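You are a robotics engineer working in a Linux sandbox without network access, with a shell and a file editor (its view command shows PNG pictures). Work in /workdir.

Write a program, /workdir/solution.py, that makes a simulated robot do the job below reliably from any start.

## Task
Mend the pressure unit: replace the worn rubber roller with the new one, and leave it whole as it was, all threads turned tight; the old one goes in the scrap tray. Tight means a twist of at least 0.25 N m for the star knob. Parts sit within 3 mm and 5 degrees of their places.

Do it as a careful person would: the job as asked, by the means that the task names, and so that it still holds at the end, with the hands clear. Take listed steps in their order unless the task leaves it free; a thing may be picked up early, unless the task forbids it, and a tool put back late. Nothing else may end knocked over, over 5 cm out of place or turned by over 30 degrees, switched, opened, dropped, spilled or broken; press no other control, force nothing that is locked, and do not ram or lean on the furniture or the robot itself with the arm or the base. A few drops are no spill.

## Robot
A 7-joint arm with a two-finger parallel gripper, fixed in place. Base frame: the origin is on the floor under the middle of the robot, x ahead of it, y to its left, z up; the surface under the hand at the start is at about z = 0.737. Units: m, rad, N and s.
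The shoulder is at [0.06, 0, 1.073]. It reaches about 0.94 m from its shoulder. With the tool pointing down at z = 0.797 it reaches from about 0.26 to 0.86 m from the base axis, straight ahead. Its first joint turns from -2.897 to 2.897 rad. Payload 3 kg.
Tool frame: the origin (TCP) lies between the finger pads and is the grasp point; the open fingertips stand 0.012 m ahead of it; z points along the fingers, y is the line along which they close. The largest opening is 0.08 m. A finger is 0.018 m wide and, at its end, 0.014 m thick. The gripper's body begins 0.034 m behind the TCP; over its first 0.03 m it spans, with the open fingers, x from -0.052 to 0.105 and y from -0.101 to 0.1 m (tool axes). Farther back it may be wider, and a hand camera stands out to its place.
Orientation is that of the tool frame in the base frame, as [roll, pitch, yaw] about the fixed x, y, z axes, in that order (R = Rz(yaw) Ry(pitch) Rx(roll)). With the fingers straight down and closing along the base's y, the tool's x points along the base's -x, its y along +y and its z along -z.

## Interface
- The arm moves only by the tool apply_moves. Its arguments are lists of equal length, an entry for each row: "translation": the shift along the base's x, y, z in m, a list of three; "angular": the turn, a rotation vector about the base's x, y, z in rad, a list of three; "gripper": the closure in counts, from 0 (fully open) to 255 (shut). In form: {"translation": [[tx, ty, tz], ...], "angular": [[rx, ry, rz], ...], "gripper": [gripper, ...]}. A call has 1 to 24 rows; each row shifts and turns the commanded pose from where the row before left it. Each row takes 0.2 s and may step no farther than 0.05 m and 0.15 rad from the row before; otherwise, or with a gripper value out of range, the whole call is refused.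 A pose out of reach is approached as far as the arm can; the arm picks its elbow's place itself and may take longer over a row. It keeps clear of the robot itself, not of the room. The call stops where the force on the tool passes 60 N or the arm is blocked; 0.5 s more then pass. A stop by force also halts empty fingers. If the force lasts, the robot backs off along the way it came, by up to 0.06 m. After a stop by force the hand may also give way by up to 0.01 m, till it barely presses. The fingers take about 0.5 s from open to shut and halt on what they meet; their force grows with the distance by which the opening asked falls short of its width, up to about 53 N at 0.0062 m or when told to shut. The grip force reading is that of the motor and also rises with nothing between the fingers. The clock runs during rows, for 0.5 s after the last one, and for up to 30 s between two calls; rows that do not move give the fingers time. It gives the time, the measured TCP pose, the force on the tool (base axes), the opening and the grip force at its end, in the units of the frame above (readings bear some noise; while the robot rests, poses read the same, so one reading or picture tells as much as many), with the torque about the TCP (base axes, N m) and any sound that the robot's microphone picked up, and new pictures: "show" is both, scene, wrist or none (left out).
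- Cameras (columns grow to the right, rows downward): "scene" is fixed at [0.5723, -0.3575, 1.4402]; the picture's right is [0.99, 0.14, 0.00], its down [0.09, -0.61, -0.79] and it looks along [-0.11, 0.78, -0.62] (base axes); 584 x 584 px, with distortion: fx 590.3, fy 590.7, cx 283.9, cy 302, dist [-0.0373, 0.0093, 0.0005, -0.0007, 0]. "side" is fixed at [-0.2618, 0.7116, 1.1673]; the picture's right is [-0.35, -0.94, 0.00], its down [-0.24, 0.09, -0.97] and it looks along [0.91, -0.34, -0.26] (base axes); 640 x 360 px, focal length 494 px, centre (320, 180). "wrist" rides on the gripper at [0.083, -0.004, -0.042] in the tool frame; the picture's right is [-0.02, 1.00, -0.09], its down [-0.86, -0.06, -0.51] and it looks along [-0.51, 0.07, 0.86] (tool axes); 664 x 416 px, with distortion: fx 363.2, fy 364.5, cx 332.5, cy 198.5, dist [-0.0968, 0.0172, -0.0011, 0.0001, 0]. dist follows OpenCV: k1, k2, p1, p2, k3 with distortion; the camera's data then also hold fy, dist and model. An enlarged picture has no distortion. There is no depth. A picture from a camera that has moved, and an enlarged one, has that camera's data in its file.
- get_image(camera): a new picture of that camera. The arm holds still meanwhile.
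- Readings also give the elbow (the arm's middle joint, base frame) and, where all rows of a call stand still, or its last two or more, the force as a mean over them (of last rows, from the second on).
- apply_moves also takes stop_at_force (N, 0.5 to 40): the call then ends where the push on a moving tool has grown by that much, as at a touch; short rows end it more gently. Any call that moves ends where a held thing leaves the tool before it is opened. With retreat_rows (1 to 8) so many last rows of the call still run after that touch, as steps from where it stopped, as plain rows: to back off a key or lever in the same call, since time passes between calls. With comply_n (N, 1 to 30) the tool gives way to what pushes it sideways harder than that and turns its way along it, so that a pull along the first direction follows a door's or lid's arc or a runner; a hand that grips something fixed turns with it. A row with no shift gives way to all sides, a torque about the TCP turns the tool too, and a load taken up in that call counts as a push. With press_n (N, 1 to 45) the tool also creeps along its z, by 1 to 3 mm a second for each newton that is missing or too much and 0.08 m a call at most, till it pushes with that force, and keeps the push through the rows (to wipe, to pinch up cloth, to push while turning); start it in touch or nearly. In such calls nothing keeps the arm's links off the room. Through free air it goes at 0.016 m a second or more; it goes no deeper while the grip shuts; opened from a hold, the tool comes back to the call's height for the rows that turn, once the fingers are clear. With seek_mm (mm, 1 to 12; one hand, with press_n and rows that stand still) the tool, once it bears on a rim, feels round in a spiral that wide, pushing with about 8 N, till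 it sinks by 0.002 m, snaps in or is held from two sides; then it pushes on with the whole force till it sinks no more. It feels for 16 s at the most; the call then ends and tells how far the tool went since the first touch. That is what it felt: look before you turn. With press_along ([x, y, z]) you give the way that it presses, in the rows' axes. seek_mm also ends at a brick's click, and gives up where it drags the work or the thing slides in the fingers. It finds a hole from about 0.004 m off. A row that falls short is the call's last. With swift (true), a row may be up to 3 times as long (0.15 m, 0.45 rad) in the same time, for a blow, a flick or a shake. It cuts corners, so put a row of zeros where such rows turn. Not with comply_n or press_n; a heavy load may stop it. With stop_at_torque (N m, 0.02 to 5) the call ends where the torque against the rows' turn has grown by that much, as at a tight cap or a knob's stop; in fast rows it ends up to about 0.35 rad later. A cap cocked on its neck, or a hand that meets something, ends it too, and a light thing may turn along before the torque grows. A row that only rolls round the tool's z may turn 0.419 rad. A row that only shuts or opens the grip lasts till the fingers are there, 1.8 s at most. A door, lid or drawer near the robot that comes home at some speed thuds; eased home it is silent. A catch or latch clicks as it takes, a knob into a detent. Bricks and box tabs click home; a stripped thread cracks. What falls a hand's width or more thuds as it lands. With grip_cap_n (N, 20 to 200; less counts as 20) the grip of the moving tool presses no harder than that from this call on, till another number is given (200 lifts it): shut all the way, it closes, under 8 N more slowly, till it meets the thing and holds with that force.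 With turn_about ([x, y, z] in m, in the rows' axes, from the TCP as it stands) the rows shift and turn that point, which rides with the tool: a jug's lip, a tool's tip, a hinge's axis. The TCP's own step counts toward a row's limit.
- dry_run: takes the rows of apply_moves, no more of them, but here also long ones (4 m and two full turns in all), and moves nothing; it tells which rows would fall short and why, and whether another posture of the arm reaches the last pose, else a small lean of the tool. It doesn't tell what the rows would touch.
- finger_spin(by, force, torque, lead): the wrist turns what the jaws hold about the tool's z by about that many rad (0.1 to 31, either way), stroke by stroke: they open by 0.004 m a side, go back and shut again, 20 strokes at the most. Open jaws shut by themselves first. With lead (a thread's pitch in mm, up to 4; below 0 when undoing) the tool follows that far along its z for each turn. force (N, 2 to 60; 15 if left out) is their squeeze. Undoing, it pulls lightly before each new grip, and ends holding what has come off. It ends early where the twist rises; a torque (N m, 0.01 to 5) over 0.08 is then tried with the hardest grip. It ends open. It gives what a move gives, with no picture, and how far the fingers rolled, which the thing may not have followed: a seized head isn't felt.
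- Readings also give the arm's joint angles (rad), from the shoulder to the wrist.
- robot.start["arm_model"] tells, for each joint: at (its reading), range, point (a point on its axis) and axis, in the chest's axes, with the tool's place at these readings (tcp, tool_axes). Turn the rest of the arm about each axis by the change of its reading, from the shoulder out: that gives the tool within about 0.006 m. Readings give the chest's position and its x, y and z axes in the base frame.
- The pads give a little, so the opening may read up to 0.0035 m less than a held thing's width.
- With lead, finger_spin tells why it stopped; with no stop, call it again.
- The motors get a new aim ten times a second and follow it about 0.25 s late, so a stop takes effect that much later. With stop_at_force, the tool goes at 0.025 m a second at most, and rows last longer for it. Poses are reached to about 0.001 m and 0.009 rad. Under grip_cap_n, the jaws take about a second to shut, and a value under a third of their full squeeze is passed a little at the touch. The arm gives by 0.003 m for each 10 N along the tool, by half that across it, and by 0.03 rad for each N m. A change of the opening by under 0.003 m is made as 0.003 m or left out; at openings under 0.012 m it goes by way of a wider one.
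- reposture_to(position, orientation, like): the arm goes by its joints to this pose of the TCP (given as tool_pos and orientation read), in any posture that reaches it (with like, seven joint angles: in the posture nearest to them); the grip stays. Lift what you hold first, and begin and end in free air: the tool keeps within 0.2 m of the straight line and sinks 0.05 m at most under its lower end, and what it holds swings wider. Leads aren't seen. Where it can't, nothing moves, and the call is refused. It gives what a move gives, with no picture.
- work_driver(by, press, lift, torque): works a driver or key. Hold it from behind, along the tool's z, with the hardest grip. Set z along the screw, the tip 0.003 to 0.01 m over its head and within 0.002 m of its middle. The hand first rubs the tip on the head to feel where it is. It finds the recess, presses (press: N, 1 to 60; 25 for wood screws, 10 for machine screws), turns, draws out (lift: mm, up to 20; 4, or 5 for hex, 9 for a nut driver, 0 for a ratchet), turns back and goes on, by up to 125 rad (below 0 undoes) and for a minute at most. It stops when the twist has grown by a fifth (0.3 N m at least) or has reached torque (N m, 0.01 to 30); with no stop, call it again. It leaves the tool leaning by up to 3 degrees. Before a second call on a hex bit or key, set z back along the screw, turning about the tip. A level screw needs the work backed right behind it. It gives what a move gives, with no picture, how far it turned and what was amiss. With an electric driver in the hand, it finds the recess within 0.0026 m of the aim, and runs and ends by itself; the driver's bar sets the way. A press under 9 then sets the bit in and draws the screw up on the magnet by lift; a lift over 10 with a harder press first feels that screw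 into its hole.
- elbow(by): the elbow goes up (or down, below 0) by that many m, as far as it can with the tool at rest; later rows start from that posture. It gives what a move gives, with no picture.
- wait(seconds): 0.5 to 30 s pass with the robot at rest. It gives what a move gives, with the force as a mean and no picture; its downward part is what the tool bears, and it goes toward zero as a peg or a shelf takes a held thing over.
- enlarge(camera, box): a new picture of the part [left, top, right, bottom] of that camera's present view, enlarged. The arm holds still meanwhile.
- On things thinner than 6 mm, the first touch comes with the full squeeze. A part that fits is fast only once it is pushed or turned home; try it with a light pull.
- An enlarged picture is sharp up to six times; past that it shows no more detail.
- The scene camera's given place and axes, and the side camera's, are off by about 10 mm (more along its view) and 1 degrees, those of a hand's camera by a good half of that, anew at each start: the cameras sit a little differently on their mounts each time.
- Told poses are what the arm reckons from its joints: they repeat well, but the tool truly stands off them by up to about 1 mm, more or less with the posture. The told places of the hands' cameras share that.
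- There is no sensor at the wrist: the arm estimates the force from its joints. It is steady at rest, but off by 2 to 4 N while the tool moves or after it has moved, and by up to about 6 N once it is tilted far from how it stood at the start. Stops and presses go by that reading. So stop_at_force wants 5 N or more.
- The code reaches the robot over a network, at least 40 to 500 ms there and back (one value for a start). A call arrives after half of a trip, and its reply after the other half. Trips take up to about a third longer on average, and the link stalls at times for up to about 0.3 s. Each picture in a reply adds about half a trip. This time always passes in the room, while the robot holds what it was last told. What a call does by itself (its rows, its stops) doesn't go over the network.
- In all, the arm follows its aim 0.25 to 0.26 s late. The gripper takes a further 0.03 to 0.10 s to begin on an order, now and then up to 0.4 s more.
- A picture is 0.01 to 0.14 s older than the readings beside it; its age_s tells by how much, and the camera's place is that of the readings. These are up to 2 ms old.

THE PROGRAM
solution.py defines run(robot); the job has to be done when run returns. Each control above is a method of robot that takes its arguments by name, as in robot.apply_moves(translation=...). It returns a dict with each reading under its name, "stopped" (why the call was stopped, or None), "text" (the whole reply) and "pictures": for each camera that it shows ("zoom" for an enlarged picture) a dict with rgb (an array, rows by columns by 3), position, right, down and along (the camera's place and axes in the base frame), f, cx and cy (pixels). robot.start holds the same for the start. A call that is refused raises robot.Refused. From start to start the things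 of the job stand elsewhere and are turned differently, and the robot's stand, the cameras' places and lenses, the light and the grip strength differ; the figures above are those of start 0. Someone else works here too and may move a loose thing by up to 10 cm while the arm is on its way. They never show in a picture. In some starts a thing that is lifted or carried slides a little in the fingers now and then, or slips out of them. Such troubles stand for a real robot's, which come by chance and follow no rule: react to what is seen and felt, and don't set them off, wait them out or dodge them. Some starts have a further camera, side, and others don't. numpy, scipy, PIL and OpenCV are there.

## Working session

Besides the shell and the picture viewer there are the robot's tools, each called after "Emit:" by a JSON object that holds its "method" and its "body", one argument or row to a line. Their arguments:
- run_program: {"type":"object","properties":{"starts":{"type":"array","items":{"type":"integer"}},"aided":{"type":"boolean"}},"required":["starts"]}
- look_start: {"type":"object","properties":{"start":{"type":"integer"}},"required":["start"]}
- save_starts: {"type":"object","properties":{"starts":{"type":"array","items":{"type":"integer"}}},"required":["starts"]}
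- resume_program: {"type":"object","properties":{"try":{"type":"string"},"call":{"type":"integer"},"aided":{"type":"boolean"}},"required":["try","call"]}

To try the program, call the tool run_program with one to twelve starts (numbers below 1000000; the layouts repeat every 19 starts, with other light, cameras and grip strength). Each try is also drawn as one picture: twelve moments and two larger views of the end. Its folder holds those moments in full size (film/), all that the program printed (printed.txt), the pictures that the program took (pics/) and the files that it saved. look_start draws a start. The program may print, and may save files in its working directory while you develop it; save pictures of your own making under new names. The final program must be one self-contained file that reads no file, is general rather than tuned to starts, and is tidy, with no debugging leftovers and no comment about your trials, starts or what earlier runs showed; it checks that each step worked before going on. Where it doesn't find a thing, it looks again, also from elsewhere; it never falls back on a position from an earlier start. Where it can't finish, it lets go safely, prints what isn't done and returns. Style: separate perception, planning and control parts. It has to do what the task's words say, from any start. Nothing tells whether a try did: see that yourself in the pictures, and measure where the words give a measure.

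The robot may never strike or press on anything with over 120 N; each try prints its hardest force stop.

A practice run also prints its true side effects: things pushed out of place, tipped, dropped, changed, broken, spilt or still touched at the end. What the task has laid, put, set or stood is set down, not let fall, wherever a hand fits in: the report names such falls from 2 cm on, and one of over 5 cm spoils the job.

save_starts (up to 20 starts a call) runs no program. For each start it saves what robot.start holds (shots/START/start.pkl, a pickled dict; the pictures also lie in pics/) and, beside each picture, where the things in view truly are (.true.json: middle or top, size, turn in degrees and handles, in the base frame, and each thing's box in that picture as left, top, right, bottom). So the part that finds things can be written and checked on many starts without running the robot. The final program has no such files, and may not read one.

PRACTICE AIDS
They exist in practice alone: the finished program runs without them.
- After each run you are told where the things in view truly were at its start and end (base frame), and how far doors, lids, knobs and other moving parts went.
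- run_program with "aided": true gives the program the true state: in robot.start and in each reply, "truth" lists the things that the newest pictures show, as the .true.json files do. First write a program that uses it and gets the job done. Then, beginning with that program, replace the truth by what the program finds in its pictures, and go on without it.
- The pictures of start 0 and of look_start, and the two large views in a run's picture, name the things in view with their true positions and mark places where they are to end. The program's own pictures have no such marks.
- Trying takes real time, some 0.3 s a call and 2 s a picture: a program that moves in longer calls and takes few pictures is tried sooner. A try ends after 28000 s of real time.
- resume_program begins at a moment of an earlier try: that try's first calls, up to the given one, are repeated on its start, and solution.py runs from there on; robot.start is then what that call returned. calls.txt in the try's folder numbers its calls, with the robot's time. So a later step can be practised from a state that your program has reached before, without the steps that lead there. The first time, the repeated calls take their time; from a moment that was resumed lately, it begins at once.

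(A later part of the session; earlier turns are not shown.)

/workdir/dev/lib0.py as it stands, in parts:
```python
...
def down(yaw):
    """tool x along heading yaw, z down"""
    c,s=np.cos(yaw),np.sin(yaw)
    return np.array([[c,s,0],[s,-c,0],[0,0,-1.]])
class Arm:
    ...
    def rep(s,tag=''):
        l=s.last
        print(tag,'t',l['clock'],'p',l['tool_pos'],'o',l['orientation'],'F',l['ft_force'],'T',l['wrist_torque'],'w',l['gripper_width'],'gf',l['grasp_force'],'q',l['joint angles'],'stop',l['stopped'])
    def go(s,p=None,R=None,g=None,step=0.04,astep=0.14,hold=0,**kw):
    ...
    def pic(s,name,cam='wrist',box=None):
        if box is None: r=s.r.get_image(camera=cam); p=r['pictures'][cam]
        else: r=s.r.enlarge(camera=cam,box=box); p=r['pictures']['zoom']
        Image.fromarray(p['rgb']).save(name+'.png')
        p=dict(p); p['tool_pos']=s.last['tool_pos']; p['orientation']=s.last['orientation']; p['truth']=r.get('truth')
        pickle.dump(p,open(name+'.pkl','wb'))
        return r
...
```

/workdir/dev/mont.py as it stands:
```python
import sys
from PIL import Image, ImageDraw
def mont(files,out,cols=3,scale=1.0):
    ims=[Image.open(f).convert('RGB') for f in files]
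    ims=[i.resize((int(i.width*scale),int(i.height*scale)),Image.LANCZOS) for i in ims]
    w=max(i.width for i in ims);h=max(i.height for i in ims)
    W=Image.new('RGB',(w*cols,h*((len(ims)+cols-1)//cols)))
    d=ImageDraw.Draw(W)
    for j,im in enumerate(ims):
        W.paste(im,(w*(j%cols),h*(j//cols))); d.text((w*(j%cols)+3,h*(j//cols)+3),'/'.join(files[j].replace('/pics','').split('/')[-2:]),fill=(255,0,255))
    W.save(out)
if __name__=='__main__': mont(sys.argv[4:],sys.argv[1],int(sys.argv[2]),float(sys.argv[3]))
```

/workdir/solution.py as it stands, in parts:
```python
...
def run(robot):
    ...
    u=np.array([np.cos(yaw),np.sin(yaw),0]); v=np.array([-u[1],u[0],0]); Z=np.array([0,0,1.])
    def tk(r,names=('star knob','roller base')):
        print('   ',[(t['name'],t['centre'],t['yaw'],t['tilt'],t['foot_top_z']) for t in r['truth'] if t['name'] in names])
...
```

```bash
cd /workdir; R=$(ls -d runs/* | tail -1); sed -e 's/star knob/k/g; s/roller base/b/g; s/ q \[[^]]*\]//; s/stop None//' $R/printed.txt | tr -d "'," | cut -c1-200 | head -150
```

```text
 t 22.8 p [0.4514 0.5173 0.9026] o [-3.14 0.0 1.52] F [-1.6 0.9 -0.2] T [-0.04 -0.19 0.0] w 0.08 gf 0.1 
    [(k [0.45 0.518 0.832] 87.0 0 [0.819 0.846]) (k [0.569 0.38 0.833] -106.0 0 [0.819 0.846]) (b [0.51 0.449 0.784] -49.0 0 [0.737 0.831])]
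 t 24.3 p [0.4517 0.517 0.8411] o [-3.14 0.0 1.52] F [-0.7 1.6 0.1] T [-0.12 -0.07 -0.01] w 0.0499 gf 0.1 
shut t 25.6 p [0.4507 0.5174 0.8413] o [-3.138 0.0 1.522] F [-1.3 1.9 0.2] T [-0.27 -0.17 -0.05] w 0.0342 gf 36.9 
turned t 28.4 p [0.4492 0.5187 0.8418] o [-3.136 0.002 -0.566] F [-2.0 4.9 0.1] T [-0.07 0.0 -0.05] w 0.0342 gf 36.1 
    [(k [0.45 0.518 0.833] -33.0 0 [0.82 0.847]) (k [0.569 0.38 0.833] -106.0 0 [0.819 0.846]) (b [0.51 0.449 0.784] -49.0 0 [0.737 0.831])]
shut t 33.5 p [0.4505 0.5179 0.8427] o [-3.14 0.0 1.523] F [1.1 2.2 1.1] T [0.05 0.0 -0.02] w 0.0342 gf 36.3 
turned t 36.3 p [0.4502 0.5182 0.8435] o [3.142 0.0 -0.566] F [-0.6 2.4 -0.9] T [-0.05 0.11 0.01] w 0.0342 gf 36.5 
    [(k [0.451 0.518 0.834] -152.0 0 [0.82 0.847]) (k [0.569 0.38 0.833] -106.0 0 [0.819 0.846]) (b [0.51 0.449 0.784] -49.0 0 [0.737 0.831])]
shut t 41.3 p [0.4507 0.5177 0.8438] o [-3.138 -0.004 1.519] F [-0.4 0.5 -0.2] T [-0.05 0.0 -0.08] w 0.0342 gf 36.6 
turned t 44.1 p [0.45 0.5183 0.8448] o [-3.136 -0.002 -0.567] F [-1.2 3.1 0.2] T [0.08 -0.02 0.0] w 0.0342 gf 36.2 
    [(k [0.451 0.518 0.835] 88.0 0 [0.821 0.848]) (k [0.57 0.38 0.833] -106.0 0 [0.819 0.846]) (b [0.51 0.449 0.784] -49.0 0 [0.737 0.831])]
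shut t 49.2 p [0.4506 0.5172 0.8452] o [3.14 -0.003 1.518] F [-2.2 0.2 1.4] T [0.04 -0.17 -0.06] w 0.0342 gf 37.0 
turned t 52.1 p [0.4497 0.5187 0.8458] o [3.14 -0.002 -0.569] F [-1.7 0.2 0.1] T [0.24 -0.11 0.07] w 0.0342 gf 35.9 
    [(k [0.451 0.518 0.835] -31.0 0 [0.822 0.849]) (k [0.57 0.38 0.833] -106.0 0 [0.819 0.846]) (b [0.51 0.449 0.784] -49.0 0 [0.737 0.831])]
shut t 57.1 p [0.4506 0.5177 0.8459] o [-3.141 0.002 1.52] F [-1.3 0.4 1.0] T [0.11 -0.2 0.01] w 0.0342 gf 35.7 
turned t 59.9 p [0.4503 0.5184 0.8468] o [-3.14 0.002 -0.569] F [-1.7 3.7 -1.5] T [0.05 -0.13 -0.05] w 0.0342 gf 35.3 
    [(k [0.451 0.518 0.836] -151.0 0 [0.823 0.85]) (k [0.57 0.38 0.833] -106.0 0 [0.819 0.846]) (b [0.51 0.449 0.784] -49.0 0 [0.737 0.831])]
shut t 65.0 p [0.451 0.5179 0.8469] o [3.141 0.0 1.522] F [-0.1 0.5 -0.6] T [-0.03 -0.06 -0.03] w 0.0342 gf 36.2 
turned t 67.8 p [0.4505 0.5185 0.8477] o [-3.14 0.0 -0.569] F [1.0 3.0 -1.7] T [-0.02 0.15 -0.1] w 0.0342 gf 35.8 
    [(k [0.451 0.518 0.837] 89.0 0 [0.823 0.851]) (k [0.57 0.379 0.833] -106.0 0 [0.819 0.846]) (b [0.51 0.449 0.784] -49.0 0 [0.737 0.831])]
shut t 72.9 p [0.451 0.5168 0.8481] o [-3.142 0.003 1.52] F [-0.8 -2.0 -0.3] T [-0.04 -0.03 -0.04] w 0.0342 gf 36.4 
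turned t 75.7 p [0.449 0.5186 0.8489] o [-3.14 0.002 -0.567] F [-1.5 5.1 -0.6] T [-0.16 0.1 0.01] w 0.0342 gf 35.5 
    [(k [0.451 0.518 0.838] -30.0 0 [0.824 0.851]) (k [0.57 0.379 0.833] -106.0 0 [0.819 0.846]) (b [0.51 0.449 0.784] -49.0 0 [0.737 0.831])]
pull t 77.3 p [0.4489 0.5184 0.8489] o [3.141 0.002 -0.567] F [-2.5 3.7 -0.6] T [-0.15 0.04 -0.05] w 0.0342 gf 35.2 stop stopped in row 5: the force on the tool changed by as much as was asked; the co
    [(k [0.45 0.518 0.838] -30.0 0 [0.824 0.851]) (k [0.57 0.379 0.833] -106.0 0 [0.819 0.846]) (b [0.51 0.449 0.784] -49.0 0 [0.737 0.831])]
shut t 83.7 p [0.451 0.5171 0.8477] o [-3.138 -0.003 1.52] F [-3.1 -0.6 -0.1] T [0.1 0.08 -0.02] w 0.0342 gf 36.7 
turned t 86.5 p [0.4505 0.5184 0.8484] o [-3.138 -0.002 -0.567] F [-3.0 3.9 -0.5] T [0.11 -0.05 0.05] w 0.0342 gf 36.2 
    [(k [0.451 0.518 0.839] -149.0 0 [0.825 0.852]) (k [0.57 0.379 0.833] -106.0 0 [0.819 0.846]) (b [0.51 0.449 0.784] -49.0 0 [0.737 0.831])]
pull t 88.1 p [0.4506 0.5184 0.8484] o [-3.138 -0.002 -0.562] F [-3.1 2.0 0.0] T [0.11 -0.1 -0.08] w 0.0342 gf 36.2 stop stopped in row 5: the force on the tool changed by as much as was asked; the co
    [(k [0.451 0.518 0.839] -149.0 0 [0.825 0.852]) (k [0.57 0.379 0.833] -106.0 0 [0.819 0.846]) (b [0.51 0.449 0.784] -49.0 0 [0.737 0.831])]
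shut t 94.4 p [0.4514 0.5166 0.8491] o [-3.141 0.0 1.524] F [-0.5 -0.2 0.0] T [0.14 -0.14 -0.1] w 0.0342 gf 36.4 
turned t 97.2 p [0.45 0.5184 0.8496] o [-3.141 -0.002 -0.565] F [-5.0 2.1 0.8] T [0.12 -0.18 -0.03] w 0.0342 gf 36.7 
    [(k [0.451 0.517 0.839] 91.0 0 [0.826 0.853]) (k [0.57 0.379 0.833] -106.0 0 [0.819 0.846]) (b [0.51 0.448 0.784] -49.0 0 [0.737 0.831])]
pull t 98.8 p [0.4514 0.5174 0.8542] o [-3.139 0.002 -0.571] F [-4.0 2.0 1.1] T [-0.09 -0.2 -0.03] w 0.0342 gf 36.0 
    [(k [0.453 0.517 0.844] 91.0 0 [0.83 0.857]) (k [0.57 0.379 0.833] -106.0 0 [0.819 0.846]) (b [0.51 0.448 0.784] -49.0 0 [0.737 0.831])]
off t 99.7 p [0.4519 0.5164 0.8841] o [3.142 -0.002 -0.574] F [-0.7 1.4 -1.1] T [0.01 -0.08 -0.05] w 0.0342 gf 36.7 
    [(k [0.453 0.515 0.874] 91.0 0 [0.86 0.888]) (k [0.57 0.379 0.833] -106.0 0 [0.819 0.846]) (b [0.51 0.448 0.784] -49.0 0 [0.737 0.831])]
    [(k [0.368 0.442 0.759] -3.0 0 [0.745 0.772]) (k [0.57 0.379 0.833] -106.0 0 [0.819 0.846]) (b [0.51 0.448 0.784] -49.0 0 [0.737 0.831])]
down t 106.6 p [0.3694 0.4448 0.7613] o [-3.142 -0.002 -2.208] F [-0.8 1.4 0.8] T [-0.12 -0.11 -0.05] w 0.0342 gf 36.5 stop stopped in row 7: the force on the tool changed by as much as was asked; the
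    [(k [0.369 0.443 0.751] -3.0 0 [0.737 0.765]) (k [0.57 0.379 0.833] -106.0 0 [0.819 0.846]) (b [0.51 0.448 0.784] -49.0 0 [0.737 0.831])]
    [(k [0.369 0.443 0.751] -3.0 0 [0.737 0.764]) (k [0.57 0.379 0.833] -106.0 0 [0.819 0.846]) (b [0.51 0.448 0.784] -49.0 0 [0.737 0.831])]
 t 116.4 p [0.5685 0.3796 0.9021] o [-3.14 0.003 1.286] F [-0.1 0.6 -0.4] T [0.1 0.02 -0.03] w 0.055 gf 0.1 
    [(k [0.369 0.443 0.751] -3.0 0 [0.737 0.764]) (k [0.57 0.379 0.833] -106.0 0 [0.819 0.846]) (b [0.51 0.448 0.784] -49.0 0 [0.737 0.831])]
 t 118.0 p [0.5693 0.3789 0.8416] o [-3.141 0.003 1.288] F [-0.9 -0.7 -0.1] T [0.15 -0.18 -0.05] w 0.0502 gf 0.0 
shut t 119.2 p [0.5694 0.3787 0.8416] o [-3.141 0.003 1.286] F [1.8 -2.0 -0.5] T [0.09 -0.19 -0.04] w 0.0342 gf 36.4 
turned t 122.8 p [0.5692 0.379 0.8423] o [-3.142 0.0 -0.808] F [-2.0 0.8 0.7] T [0.06 -0.3 0.11] w 0.0342 gf 36.1 
    [(k [0.369 0.443 0.751] -3.0 0 [0.737 0.764]) (k [0.569 0.379 0.834] 134.0 0 [0.82 0.847]) (b [0.51 0.448 0.784] -49.0 0 [0.737 0.831])]
shut t 128.6 p [0.5692 0.3794 0.8429] o [-3.142 0.002 1.284] F [-0.5 1.8 1.5] T [-0.2 -0.1 -0.08] w 0.0342 gf 36.4 
turned t 131.4 p [0.5695 0.3786 0.8437] o [3.142 0.002 -0.803] F [-0.2 -3.2 -1.6] T [0.0 -0.02 0.03] w 0.0342 gf 35.9 
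    [(k [0.369 0.443 0.751] -3.0 0 [0.737 0.764]) (k [0.569 0.379 0.834] 15.0 0 [0.821 0.848]) (b [0.51 0.448 0.784] -50.0 0 [0.737 0.831])]
shut t 136.6 p [0.5688 0.3796 0.8441] o [3.14 0.004 1.29] F [-1.2 -0.2 -1.4] T [0.16 -0.05 -0.02] w 0.0342 gf 36.1 
turned t 139.4 p [0.5694 0.3786 0.8449] o [3.14 0.0 -0.801] F [-0.5 -2.4 -1.2] T [-0.03 -0.12 -0.05] w 0.0342 gf 37.1 
    [(k [0.369 0.443 0.751] -3.0 0 [0.737 0.764]) (k [0.569 0.379 0.835] -105.0 0 [0.822 0.849]) (b [0.51 0.448 0.784] -50.0 0 [0.737 0.831])]
shut t 144.8 p [0.5691 0.3796 0.8451] o [3.141 0.002 1.288] F [-0.2 -0.1 0.9] T [0.04 0.02 0.06] w 0.0342 gf 35.7 
turned t 147.6 p [0.5694 0.3786 0.8457] o [3.14 0.0 -0.803] F [-0.5 -1.7 0.8] T [-0.18 -0.01 -0.01] w 0.0342 gf 36.4 
    [(k [0.369 0.443 0.751] -3.0 0 [0.737 0.764]) (k [0.569 0.379 0.836] 135.0 0 [0.822 0.85]) (b [0.51 0.449 0.784] -50.0 0 [0.737 0.831])]
shut t 152.8 p [0.5687 0.3793 0.8458] o [3.142 -0.002 1.288] F [-1.8 0.5 -0.9] T [-0.03 -0.12 -0.11] w 0.0342 gf 36.0 
turned t 155.6 p [0.5691 0.3787 0.8466] o [3.141 -0.002 -0.801] F [-1.8 -3.9 -1.3] T [0.16 -0.21 -0.08] w 0.0342 gf 35.3 
    [(k [0.369 0.443 0.751] -3.0 0 [0.737 0.764]) (k [0.569 0.379 0.837] 16.0 0 [0.823 0.85]) (b [0.51 0.449 0.784] -50.0 0 [0.737 0.831])]
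shut t 161.3 p [0.5686 0.3794 0.847] o [-3.138 0.002 1.29] F [-2.3 1.5 -0.5] T [-0.03 -0.24 0.04] w 0.0342 gf 36.3 
turned t 164.2 p [0.5687 0.3789 0.8478] o [-3.138 -0.002 -0.803] F [0.8 -0.9 -0.8] T [-0.27 -0.01 -0.13] w 0.0342 gf 36.7 
    [(k [0.369 0.443 0.751] -3.0 0 [0.737 0.764]) (k [0.569 0.379 0.838] -103.0 0 [0.824 0.851]) (b [0.51 0.449 0.784] -50.0 0 [0.737 0.831])]
shut t 170.1 p [0.569 0.38 0.8485] o [-3.142 0.004 1.286] F [-0.6 -0.6 -1.1] T [0.17 -0.05 -0.01] w 0.0339 gf 35.8 
turned t 172.9 p [0.5693 0.3786 0.8491] o [3.14 0.0 -0.805] F [0.3 -4.2 -0.6] T [0.1 0.02 -0.05] w 0.0339 gf 36.3 
    [(k [0.369 0.443 0.751] -3.0 0 [0.737 0.764]) (k [0.569 0.379 0.838] 137.0 0 [0.825 0.852]) (b [0.51 0.449 0.784] -50.0 0 [0.737 0.831])]
pull t 174.5 p [0.5693 0.3786 0.8491] o [-3.141 0.0 -0.801] F [0.2 -0.9 -0.8] T [0.17 0.04 -0.08] w 0.0339 gf 35.8 stop stopped in row 5: the force on the tool changed by as much as was asked; the com
    [(k [0.369 0.443 0.751] -3.0 0 [0.737 0.764]) (k [0.569 0.379 0.838] 138.0 0 [0.825 0.852]) (b [0.51 0.449 0.784] -50.0 0 [0.737 0.831])]
shut t 180.8 p [0.5691 0.3804 0.8481] o [-3.141 0.002 1.286] F [-1.7 -1.8 1.0] T [-0.08 -0.23 -0.05] w 0.0342 gf 36.0 
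turned t 183.6 p [0.5702 0.3796 0.8489] o [-3.138 -0.005 -0.805] F [3.8 -3.2 -1.3] T [-0.19 0.0 -0.04] w 0.0342 gf 35.8 
    [(k [0.369 0.443 0.751] -3.0 0 [0.737 0.764]) (k [0.569 0.38 0.839] 18.0 1 [0.825 0.853]) (b [0.51 0.449 0.784] -49.0 0 [0.737 0.831])]
pull t 185.2 p [0.5693 0.3806 0.8534] o [-3.136 -0.004 -0.807] F [1.3 -1.0 0.3] T [-0.06 -0.24 -0.03] w 0.0342 gf 35.8 
    [(k [0.369 0.443 0.751] -3.0 0 [0.737 0.764]) (k [0.569 0.382 0.844] 18.0 1 [0.83 0.857]) (b [0.51 0.449 0.784] -49.0 0 [0.737 0.831])]
off t 186.1 p [0.5686 0.3816 0.8828] o [3.141 0.002 -0.805] F [-1.9 1.8 -1.9] T [-0.11 -0.21 -0.08] w 0.0342 gf 35.8 
    [(k [0.369 0.443 0.751] -3.0 0 [0.737 0.764]) (k [0.568 0.382 0.873] 18.0 0 [0.86 0.887]) (b [0.51 0.449 0.784] -49.0 0 [0.737 0.831])]
    [(k [0.369 0.443 0.751] -3.0 0 [0.737 0.764]) (k [0.486 0.31 0.761] -80.0 0 [0.747 0.774]) (b [0.51 0.449 0.784] -49.0 0 [0.737 0.831])]
down t 193.4 p [0.4854 0.3093 0.7607] o [-3.138 0.002 -2.501] F [-1.8 0.3 0.8] T [-0.1 -0.21 -0.04] w 0.0342 gf 35.9 stop stopped in row 7: the force on the tool changed by as much as was asked; the c
    [(k [0.369 0.443 0.751] -3.0 0 [0.737 0.764]) (k [0.487 0.31 0.751] -80.0 0 [0.737 0.765]) (b [0.51 0.449 0.784] -49.0 0 [0.737 0.831])]
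    [(k [0.369 0.443 0.751] -3.0 0 [0.737 0.764]) (k [0.486 0.31 0.751] -80.0 0 [0.737 0.764]) (b [0.51 0.449 0.784] -49.0 0 [0.737 0.831])]
```

```bash
cd /workdir; grep -h "stopped in" runs/004_start0/printed.txt | sed 's/.*stop stopped/stopped/' | sort | uniq -c; cat dev/lib0.py - > solution.py <<'E'
def cnt(w): return int(round(255*(1-w/0.08)))
def run(robot):
    a=Arm(robot,cnt(0.055))
    c=np.array([0.5098,0.4492,0.0]); yaw=np.radians(-49.2)
    u=np.array([np.cos(yaw),np.sin(yaw),0]); v=np.array([-u[1],u[0],0]); Z=np.array([0,0,1.])
    def tk(r,*names):
        print('   ',[(t['name'],t['centre'],t['yaw'],t['tilt'],t['foot_top_z']) for t in r['truth'] if t['name'] in names])
    def P(x,y,z): return c+x*u+y*v+z*Z
    def survey(tag,z,x=0,y=0):
        for i,dy in enumerate([0,-90,-180]):
            a.go(P(x,y,z),down(yaw+np.radians(dy)),astep=0.145); a.pic(f'{tag}{i}')
    def fine(n=3):
        for i in range(n):
            e=a.p-np.array(a.last['tool_pos']); rv=Rot.from_matrix(a.R@Rot.from_euler('xyz',a.last['orientation']).as_matrix().T).as_rotvec()
            print('     err',np.round(e*1000,1),np.round(rv*1000,0))
            a.last=robot.apply_moves(translation=[e.tolist()],angular=[rv.tolist()],gripper=[a.g])
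        e=a.p-np.array(a.last['tool_pos']); rv=Rot.from_matrix(a.R@Rot.from_euler('xyz',a.last['orientation']).as_matrix().T).as_rotvec()
        print('     err',np.round(e*1000,1),np.round(rv*1000,0))
    def carry(name,tag,src,dst,w,R,zt):
        a.go(P(src[0],src[1],0.87),R,g=cnt(w)); fine()
        a.pic(tag+'_a')
        a.go(P(*src),step=0.02); fine(1);a.rep('at')
        a.go(g=255,grip_cap_n=40); a.rep('shut'); tk(a.pic(tag+'_b'),name,'roller base')
        a.go(P(src[0],src[1],zt),step=0.01,stop_at_force=12); a.rep('up'); tk(a.pic(tag+'_c'),name,'roller base')
        a.pic(tag+'_side','side',[220,205,420,335])
        a.go(P(dst[0],dst[1],zt),step=0.03)
        a.go(P(dst[0],dst[1],dst[2]+0.008),step=0.02); tk(a.last,name)
        a.go(P(dst[0],dst[1],dst[2]-0.005),step=0.002,stop_at_force=6); a.rep('down'); tk(a.last,name)
        a.go(g=cnt(w)); a.go(P(dst[0],dst[1],0.83),R); tk(a.pic(tag+'_d'),name); a.go(P(dst[0],dst[1],0.88))
    RL=down(yaw-np.pi); RF=down(yaw-np.pi/2)
    carry('finger guard','g',(0,0,0.813),(-0.25,-0.11,0.748),0.065,RL,0.855)
    survey('s2_',0.92)
    carry('bridge plate','b',(0,0,0.8175),(-0.25,-0.03,0.7505),0.055,RL,0.86)
    survey('s3_',0.92)
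    carry('brass collar','c',(-0.048,0,0.804),(0,-0.11,0.751),0.05,RL,0.85)
    survey('s4_',0.90)
    carry('worn rubber roller','r',(-0.048,0,0.782),(0.34,0.034,0.768),0.075,RL,0.865)
    survey('s5_',0.90)
    survey('s6_',0.86,0.226,0.006)
    a.go(P(0.2,0,0.9))
    survey('s7_',0.90,-0.25,-0.07)
    survey('s8_',0.88,0,-0.11)
    a.go(P(0,-0.1,0.85),Rot.from_rotvec(u*0.5).as_matrix()@RF); a.pic('low'); a.pic('lowz','wrist',[100,0,560,280])
E
```

```text
      3 stopped in row 5: the force on the tool changed by as much as was asked; the commanded pose now lies on the row's line, as far along as the tool got
      2 stopped in row 7: the force on the tool changed by as much as was asked; the commanded pose now lies on the row's line, as far along as the tool got
```

Emit:
{"method": "resume_program", "body": {
  "try": "004_start0",
  "call": 116,
  "aided": true
}}

```text
start 0: the program ran to its end; ended at 379 s after 122 calls; force stops 0; side effects: none; picture: runs/005_start0/film.png
truly, at the start (base frame, m): new roller middle [0.662, 0.282, 0.755], turned 33.0 degrees; steel roller middle [0.515, 0.443, 0.779], turned -49.0 degrees; steel roller middle [0.544, 0.409, 0.779], turned -49.0 degrees; bridge plate middle [0.51, 0.449, 0.81], turned -49.0 degrees; finger guard middle [0.51, 0.449, 0.81], turned -49.0 degrees; star knob middle [0.45, 0.518, 0.832], turned 87.0 degrees; star knob middle [0.569, 0.38, 0.833], turned -106.0 degrees; worn rubber roller middle [0.478, 0.486, 0.773], turned -49.0 degrees; scrap top [0.758, 0.214, 0.741], turned -55.0 degrees
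truly, at the end (base frame, m): new roller middle [0.662, 0.282, 0.755], turned 33.0 degrees; brass collar middle [0.429, 0.38, 0.744], turned -49.0 degrees; steel roller middle [0.515, 0.444, 0.779], turned -48.0 degrees; steel roller middle [0.545, 0.41, 0.779], turned -49.0 degrees; bridge plate middle [0.324, 0.618, 0.743], turned -49.0 degrees; finger guard middle [0.263, 0.566, 0.746], turned -49.0 degrees; star knob middle [0.369, 0.443, 0.751], turned -3.0 degrees; star knob middle [0.486, 0.31, 0.751], turned -80.0 degrees; worn rubber roller middle [0.758, 0.214, 0.759], turned -49.0 degrees; scrap top [0.758, 0.214, 0.741], turned -55.0 degrees; roller base middle [0.51, 0.449, 0.784], turned -49.0 degrees; scrap tray middle [0.758, 0.214, 0.751], turned -55.0 degrees; roller leaflet middle [0.732, 0.642, 0.87], turned -48.0 degrees
, [0.737, 0.831])]
up t 283.3 p [0.4792, 0.4849, 0.85] o [-3.141, 0.002, 2.276] F [-1.0, 0.0, -1.4] T [0.06, 0.0, -0.04] w 0.0253 gf 36.4 q [1.56, 0.763, -0.782, 1.822, 0.696, 0.855, 1.3] stop None
    [('brass collar', [0.479, 0.485, 0.843], -49.0, 0, [0.837, 0.85]), ('roller base', [0.51, 0.449, 0.784], -49.0, 0, [0.737, 0.831])]
    [('brass collar', [0.426, 0.378, 0.755], -49.0, 2, [0.748, 0.762])]
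down t 288.4 p [0.427, 0.3774, 0.7606] o [3.089, 0.01, 2.279] F [1.0, 0.8, -0.8] T [0.1, -0.13, 0.08] w 0.0253 gf 35.8 q [1.552, 0.696, -0.646, 2.222, 0.949, 0.461, 1.012] stop stopped in row 3: the force on the tool changed by as much as was asked; the commanded pose now lies on the row's line, as far along as the tool got
    [('brass collar', [0.427, 0.378, 0.754], -49.0, 3, [0.746, 0.761])]
    [('brass collar', [0.429, 0.38, 0.744], -49.0, 0, [0.737, 0.75])]
     err [-0.3 -0.1 -0.1] [ 6. -4.  4.]
     err [ 0.2 -0.6 -0.2] [-1. -6. -5.]
     err [ 0.1  0.1 -0.2] [-2.  3.  3.]
     err [0.  0.2 0.1] [-2.  3.  3.]
     err [-0.5  0.2  0.5] [3. 0. 2.]
     err [ 0.2 -0.1 -0.1] [3. 0. 2.]
at t 310.1 p [0.4782, 0.4856, 0.7821] o [-3.14, 0.002, 2.281] F [1.1, 0.4, 0.2] T [0.01, 0.13, 0.05] w 0.0752 gf 0.0 q [1.522, 0.902, -0.723, 1.78, 0.819, 0.789, 1.237] stop None
shut t 311.8 p [0.4782, 0.4858, 0.7822] o [-3.14, 0.002, 2.281] F [0.9, 1.3, 0.0] T [-0.12, 0.06, -0.01] w 0.0502 gf 37.3 q [1.522, 0.902, -0.723, 1.78, 0.819, 0.789, 1.237] stop None
    [('worn rubber roller', [0.478, 0.486, 0.773], -49.0, 0, [0.755, 0.791]), ('roller base', [0.51, 0.449, 0.784], -49.0, 0, [0.737, 0.831])]
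up t 316.1 p [0.4776, 0.486, 0.8649] o [-3.14, 0.002, 2.281] F [-2.0, -0.5, -1.7] T [0.09, -0.24, -0.07] w 0.0502 gf 37.2 q [1.606, 0.761, -0.838, 1.82, 0.714, 0.897, 1.29] stop None
    [('worn rubber roller', [0.478, 0.486, 0.855], -49.0, 0, [0.838, 0.873]), ('roller base', [0.51, 0.449, 0.784], -49.0, 0, [0.737, 0.831])]
    [('worn rubber roller', [0.758, 0.214, 0.767], -49.0, 0, [0.749, 0.785])]
down t 323.7 p [0.7583, 0.2139, 0.768] o [-3.14, 0.002, 2.281] F [-2.0, 1.4, 0.4] T [-0.12, -0.25, 0.09] w 0.0502 gf 37.0 q [0.801, 1.154, -0.719, 1.312, 0.813, 0.974, 0.784] stop stopped in row 7: the force on the tool changed by as much as was asked; the commanded pose now lies on the row's line, as far along as the tool got
    [('worn rubber roller', [0.758, 0.214, 0.759], -49.0, 0, [0.741, 0.777])]
    [('worn rubber roller', [0.758, 0.214, 0.759], -49.0, 0, [0.741, 0.777])]
```

```bash
cd /workdir; R=$(ls -d runs/* | tail -1); sed -e 's/star knob/k/g; s/roller base/b/g; s/ q \[[^]]*\]//; s/stop None//' $R/printed.txt | tr -d "'," | cut -c1-170 | head -70; python3 dev/mont.py view/a.png 3 0.9 $R/g_b.png $R/g_c.png $R/g_side.png $R/b_b.png $R/b_c.png $R/b_side.png $R/c_b.png $R/c_c.png $R/c_side.png $R/r_b.png $R/r_c.png $R/r_side.png;  python3 dev/mont.py view/b.png 3 0.9 runs/004_start0/s1_1.png $R/s2_1.png $R/s3_1.png $R/s4_1.png $R/s5_1.png $R/s6_1.png $R/s7_1.png $R/s7_0.png $R/s8_1.png $R/lowz.png $R/r_d.png $R/c_a.png
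```

```text
     err [-0.4  0.1  0.6] [-2. -4. -0.]
     err [-0.2 -0.1  0.3] [-1. -3. -2.]
     err [ 0.9  0.  -0.7] [ 7. -2.  9.]
     err [-0.2  0.   0. ] [-3.  6. -2.]
     err [-0.5 -0.3  0.1] [-3.  6. -0.]
     err [ 0.6 -0.1 -0.1] [-1. -3. -0.]
at t 213.1 p [0.5092 0.4493 0.8131] o [-3.14 -0.003 2.283] F [-0.2 1.4 0.0] T [-0.03 0.03 -0.02] w 0.0653 gf 0.2 
shut t 214.5 p [0.5092 0.4494 0.8131] o [-3.142 -0.003 2.283] F [-0.4 1.3 0.1] T [-0.02 0.0 -0.02] w 0.0435 gf 38.1 
    [(finger guard [0.51 0.449 0.81] -49.0 0 [0.802 0.818]) (b [0.51 0.449 0.784] -49.0 0 [0.737 0.831])]
up t 217.1 p [0.5095 0.4493 0.8553] o [-3.142 -0.005 2.283] F [-0.4 0.2 -1.7] T [0.05 -0.04 -0.18] w 0.0435 gf 38.6 
    [(finger guard [0.51 0.449 0.852] -49.0 0 [0.844 0.861]) (b [0.51 0.449 0.784] -49.0 0 [0.737 0.831])]
    [(finger guard [0.263 0.566 0.753] -49.0 0 [0.744 0.761])]
down t 223.8 p [0.2626 0.5661 0.7495] o [3.142 -0.003 2.29] F [-1.8 0.2 0.6] T [0.01 -0.25 0.06] w 0.0435 gf 38.5 stop stopped in row 6: the force on the tool changed by 
    [(finger guard [0.263 0.566 0.747] -49.0 0 [0.738 0.755])]
    [(finger guard [0.263 0.566 0.746] -49.0 0 [0.737 0.754])]
     err [ 0.3 -0.7  0.6] [ 7. -2.  6.]
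     err [ 0.2 -0.2 -0.7] [-3. -2. -5.]
     err [ 0.3 -0.1  0.5] [-1. -2.  6.]
     err [-0.6  0.8  0.3] [-3.  6. -5.]
     err [-0.8  0.1  0.3] [-1.  7. -3.]
     err [0.1 0.4 0. ] [-0. -3. -3.]
at t 244.9 p [0.5097 0.4488 0.8175] o [-3.14 -0.002 2.286] F [-2.7 -0.8 0.5] T [0.02 -0.31 -0.12] w 0.055 gf 0.1 
shut t 246.5 p [0.5097 0.449 0.8175] o [-3.14 -0.002 2.286] F [-2.8 -0.9 0.8] T [0.03 -0.32 -0.02] w 0.0333 gf 36.8 
    [(bridge plate [0.51 0.449 0.81] -49.0 0 [0.804 0.816]) (b [0.51 0.449 0.784] -49.0 0 [0.737 0.831])]
up t 249.2 p [0.5096 0.4492 0.8607] o [-3.14 -0.002 2.286] F [-1.0 1.8 -3.0] T [-0.1 0.01 -0.02] w 0.0333 gf 36.9 
    [(bridge plate [0.51 0.449 0.853] -49.0 0 [0.847 0.859]) (b [0.51 0.449 0.784] -49.0 0 [0.737 0.831])]
    [(bridge plate [0.323 0.618 0.751] -49.0 0 [0.746 0.757])]
down t 257.6 p [0.3237 0.6185 0.7501] o [-3.14 -0.002 2.286] F [-1.0 2.2 -0.5] T [-0.22 -0.23 0.03] w 0.0333 gf 37.1 stop stopped in row 7: the force on the tool changed 
    [(bridge plate [0.324 0.618 0.743] -49.0 0 [0.737 0.749])]
    [(bridge plate [0.324 0.618 0.743] -49.0 0 [0.737 0.749])]
     err [-1.1 -0.2  0. ] [-2. -4.  6.]
     err [0.5 0.3 0.5] [ 3.  5. -2.]
     err [ 0.4 -0.1 -0.8] [ 3.  2. -2.]
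     err [-0.4 -0.3  0.5] [-4. -9. -2.]
     err [ 0.3 -0.7  0.9] [-4. -9. -3.]
     err [-0.8  0.6  0.3] [-6.  2.  7.]
at t 278.9 p [0.4792 0.4849 0.8037] o [3.136 -0.003 2.276] F [0.0 1.4 1.3] T [-0.14 -0.03 -0.22] w 0.0502 gf 0.0 
shut t 280.5 p [0.4793 0.4852 0.8038] o [-3.141 0.002 2.276] F [-0.5 1.5 1.9] T [-0.25 -0.12 -0.04] w 0.0253 gf 35.9 
    [(brass collar [0.479 0.486 0.797] -49.0 0 [0.79 0.804]) (b [0.51 0.449 0.784] -49.0 0 [0.737 0.831])]
up t 283.3 p [0.4792 0.4849 0.85] o [-3.141 0.002 2.276] F [-1.0 0.0 -1.4] T [0.06 0.0 -0.04] w 0.0253 gf 36.4 
    [(brass collar [0.479 0.485 0.843] -49.0 0 [0.837 0.85]) (b [0.51 0.449 0.784] -49.0 0 [0.737 0.831])]
    [(brass collar [0.426 0.378 0.755] -49.0 2 [0.748 0.762])]
down t 288.4 p [0.427 0.3774 0.7606] o [3.089 0.01 2.279] F [1.0 0.8 -0.8] T [0.1 -0.13 0.08] w 0.0253 gf 35.8 stop stopped in row 3: the force on the tool changed by as 
    [(brass collar [0.427 0.378 0.754] -49.0 3 [0.746 0.761])]
    [(brass collar [0.429 0.38 0.744] -49.0 0 [0.737 0.75])]
     err [-0.3 -0.1 -0.1] [ 6. -4.  4.]
     err [ 0.2 -0.6 -0.2] [-1. -6. -5.]
     err [ 0.1  0.1 -0.2] [-2.  3.  3.]
     err [0.  0.2 0.1] [-2.  3.  3.]
     err [-0.5  0.2  0.5] [3. 0. 2.]
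     err [ 0.2 -0.1 -0.1] [3. 0. 2.]
at t 310.1 p [0.4782 0.4856 0.7821] o [-3.14 0.002 2.281] F [1.1 0.4 0.2] T [0.01 0.13 0.05] w 0.0752 gf 0.0 
shut t 311.8 p [0.4782 0.4858 0.7822] o [-3.14 0.002 2.281] F [0.9 1.3 0.0] T [-0.12 0.06 -0.01] w 0.0502 gf 37.3 
    [(worn rubber roller [0.478 0.486 0.773] -49.0 0 [0.755 0.791]) (b [0.51 0.449 0.784] -49.0 0 [0.737 0.831])]
up t 316.1 p [0.4776 0.486 0.8649] o [-3.14 0.002 2.281] F [-2.0 -0.5 -1.7] T [0.09 -0.24 -0.07] w 0.0502 gf 37.2 
    [(worn rubber roller [0.478 0.486 0.855] -49.0 0 [0.838 0.873]) (b [0.51 0.449 0.784] -49.0 0 [0.737 0.831])]
    [(worn rubber roller [0.758 0.214 0.767] -49.0 0 [0.749 0.785])]
down t 323.7 p [0.7583 0.2139 0.768] o [-3.14 0.002 2.281] F [-2.0 1.4 0.4] T [-0.12 -0.25 0.09] w 0.0502 gf 37.0 stop stopped in row 7: the force on the tool changed by 
    [(worn rubber roller [0.758 0.214 0.759] -49.0 0 [0.741 0.777])]
    [(worn rubber roller [0.758 0.214 0.759] -49.0 0 [0.741 0.777])]
```

View /workdir/view/a.png

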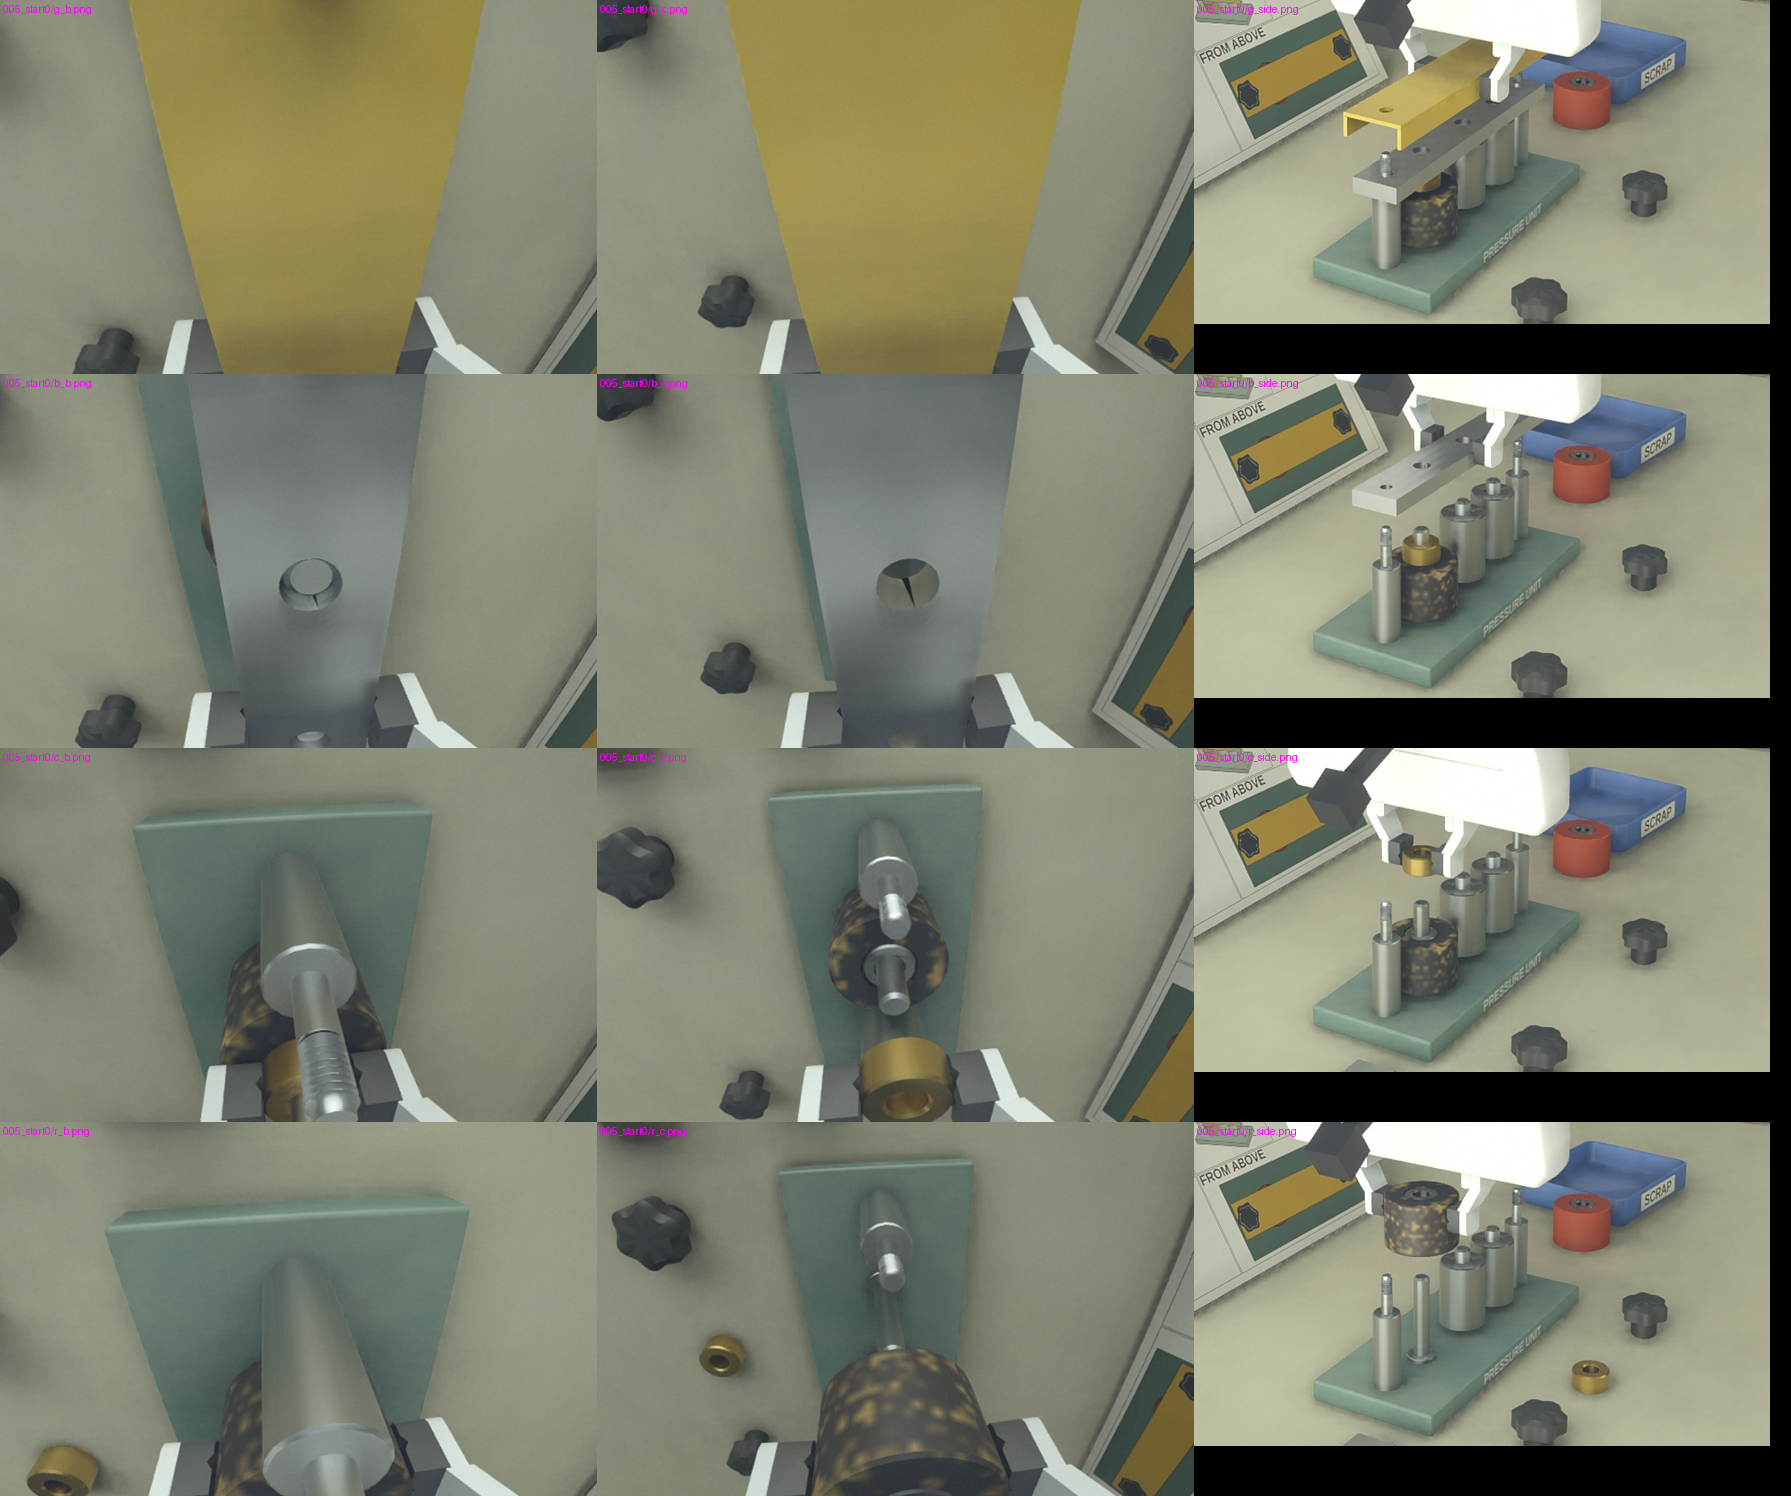

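View /workdir/view/b.png

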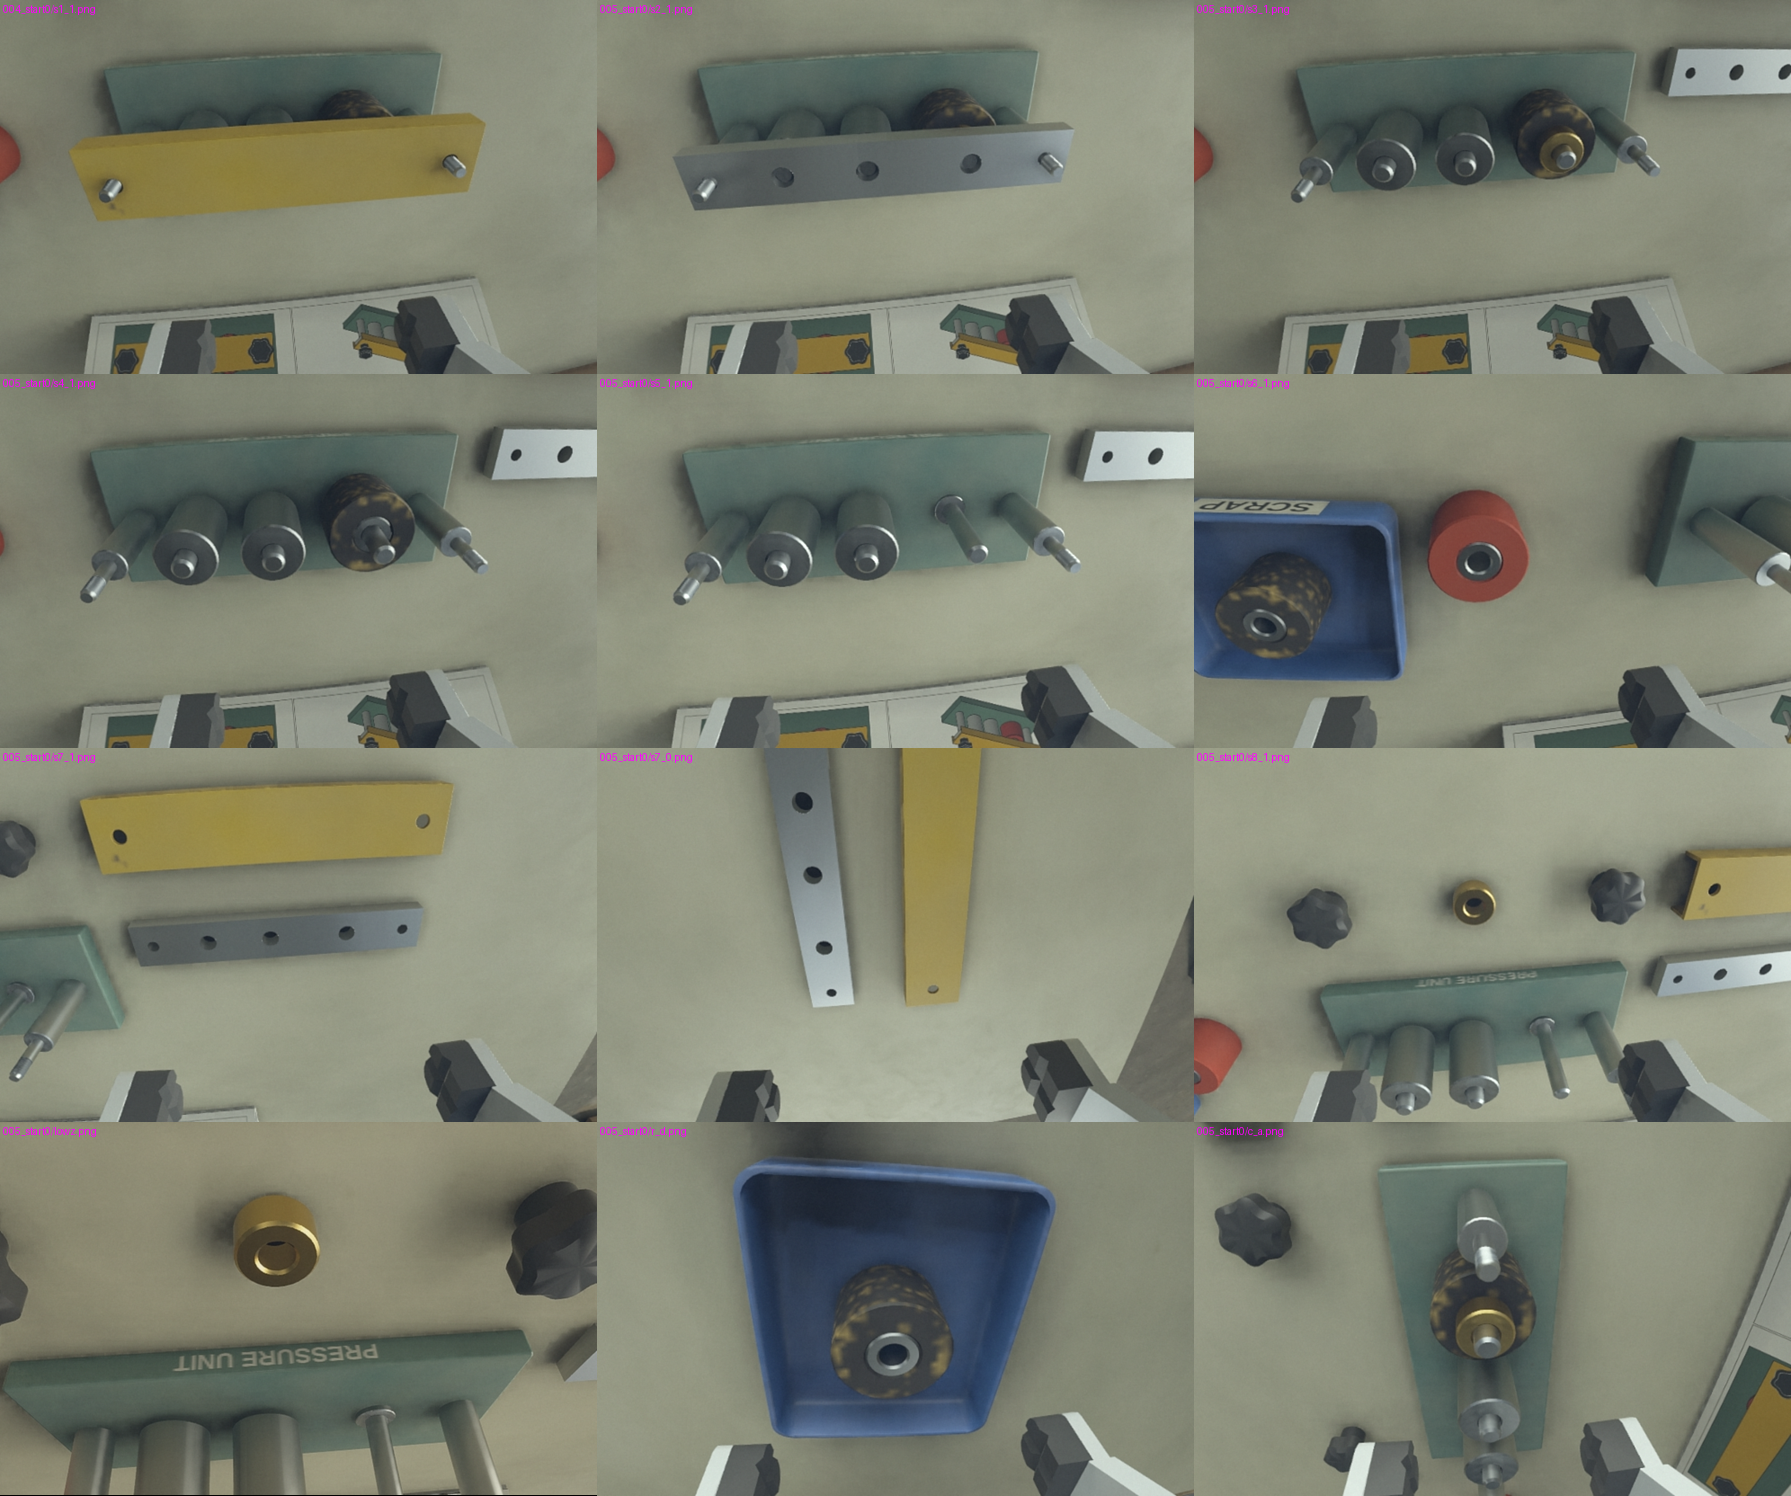

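```bash
cd /workdir; R=runs/005_start0; python3 - <<'E'
from PIL import Image
R='/workdir/runs/005_start0/'
W=Image.new('RGB',(1800,1200))
W.paste(Image.open(R+'s5_1.png').crop((70,50,570,270)).resize((1500,660),Image.BICUBIC),(0,0))
W.paste(Image.open(R+'s2_1.png').crop((70,120,250,250)).resize((720,520),Image.BICUBIC),(0,670))
W.paste(Image.open(R+'s8_1.png').crop((270,120,530,210)).resize((1040,360),Image.BICUBIC),(740,670))
W.save('/workdir/view/a.png')
E
```

```text
(no output)
```

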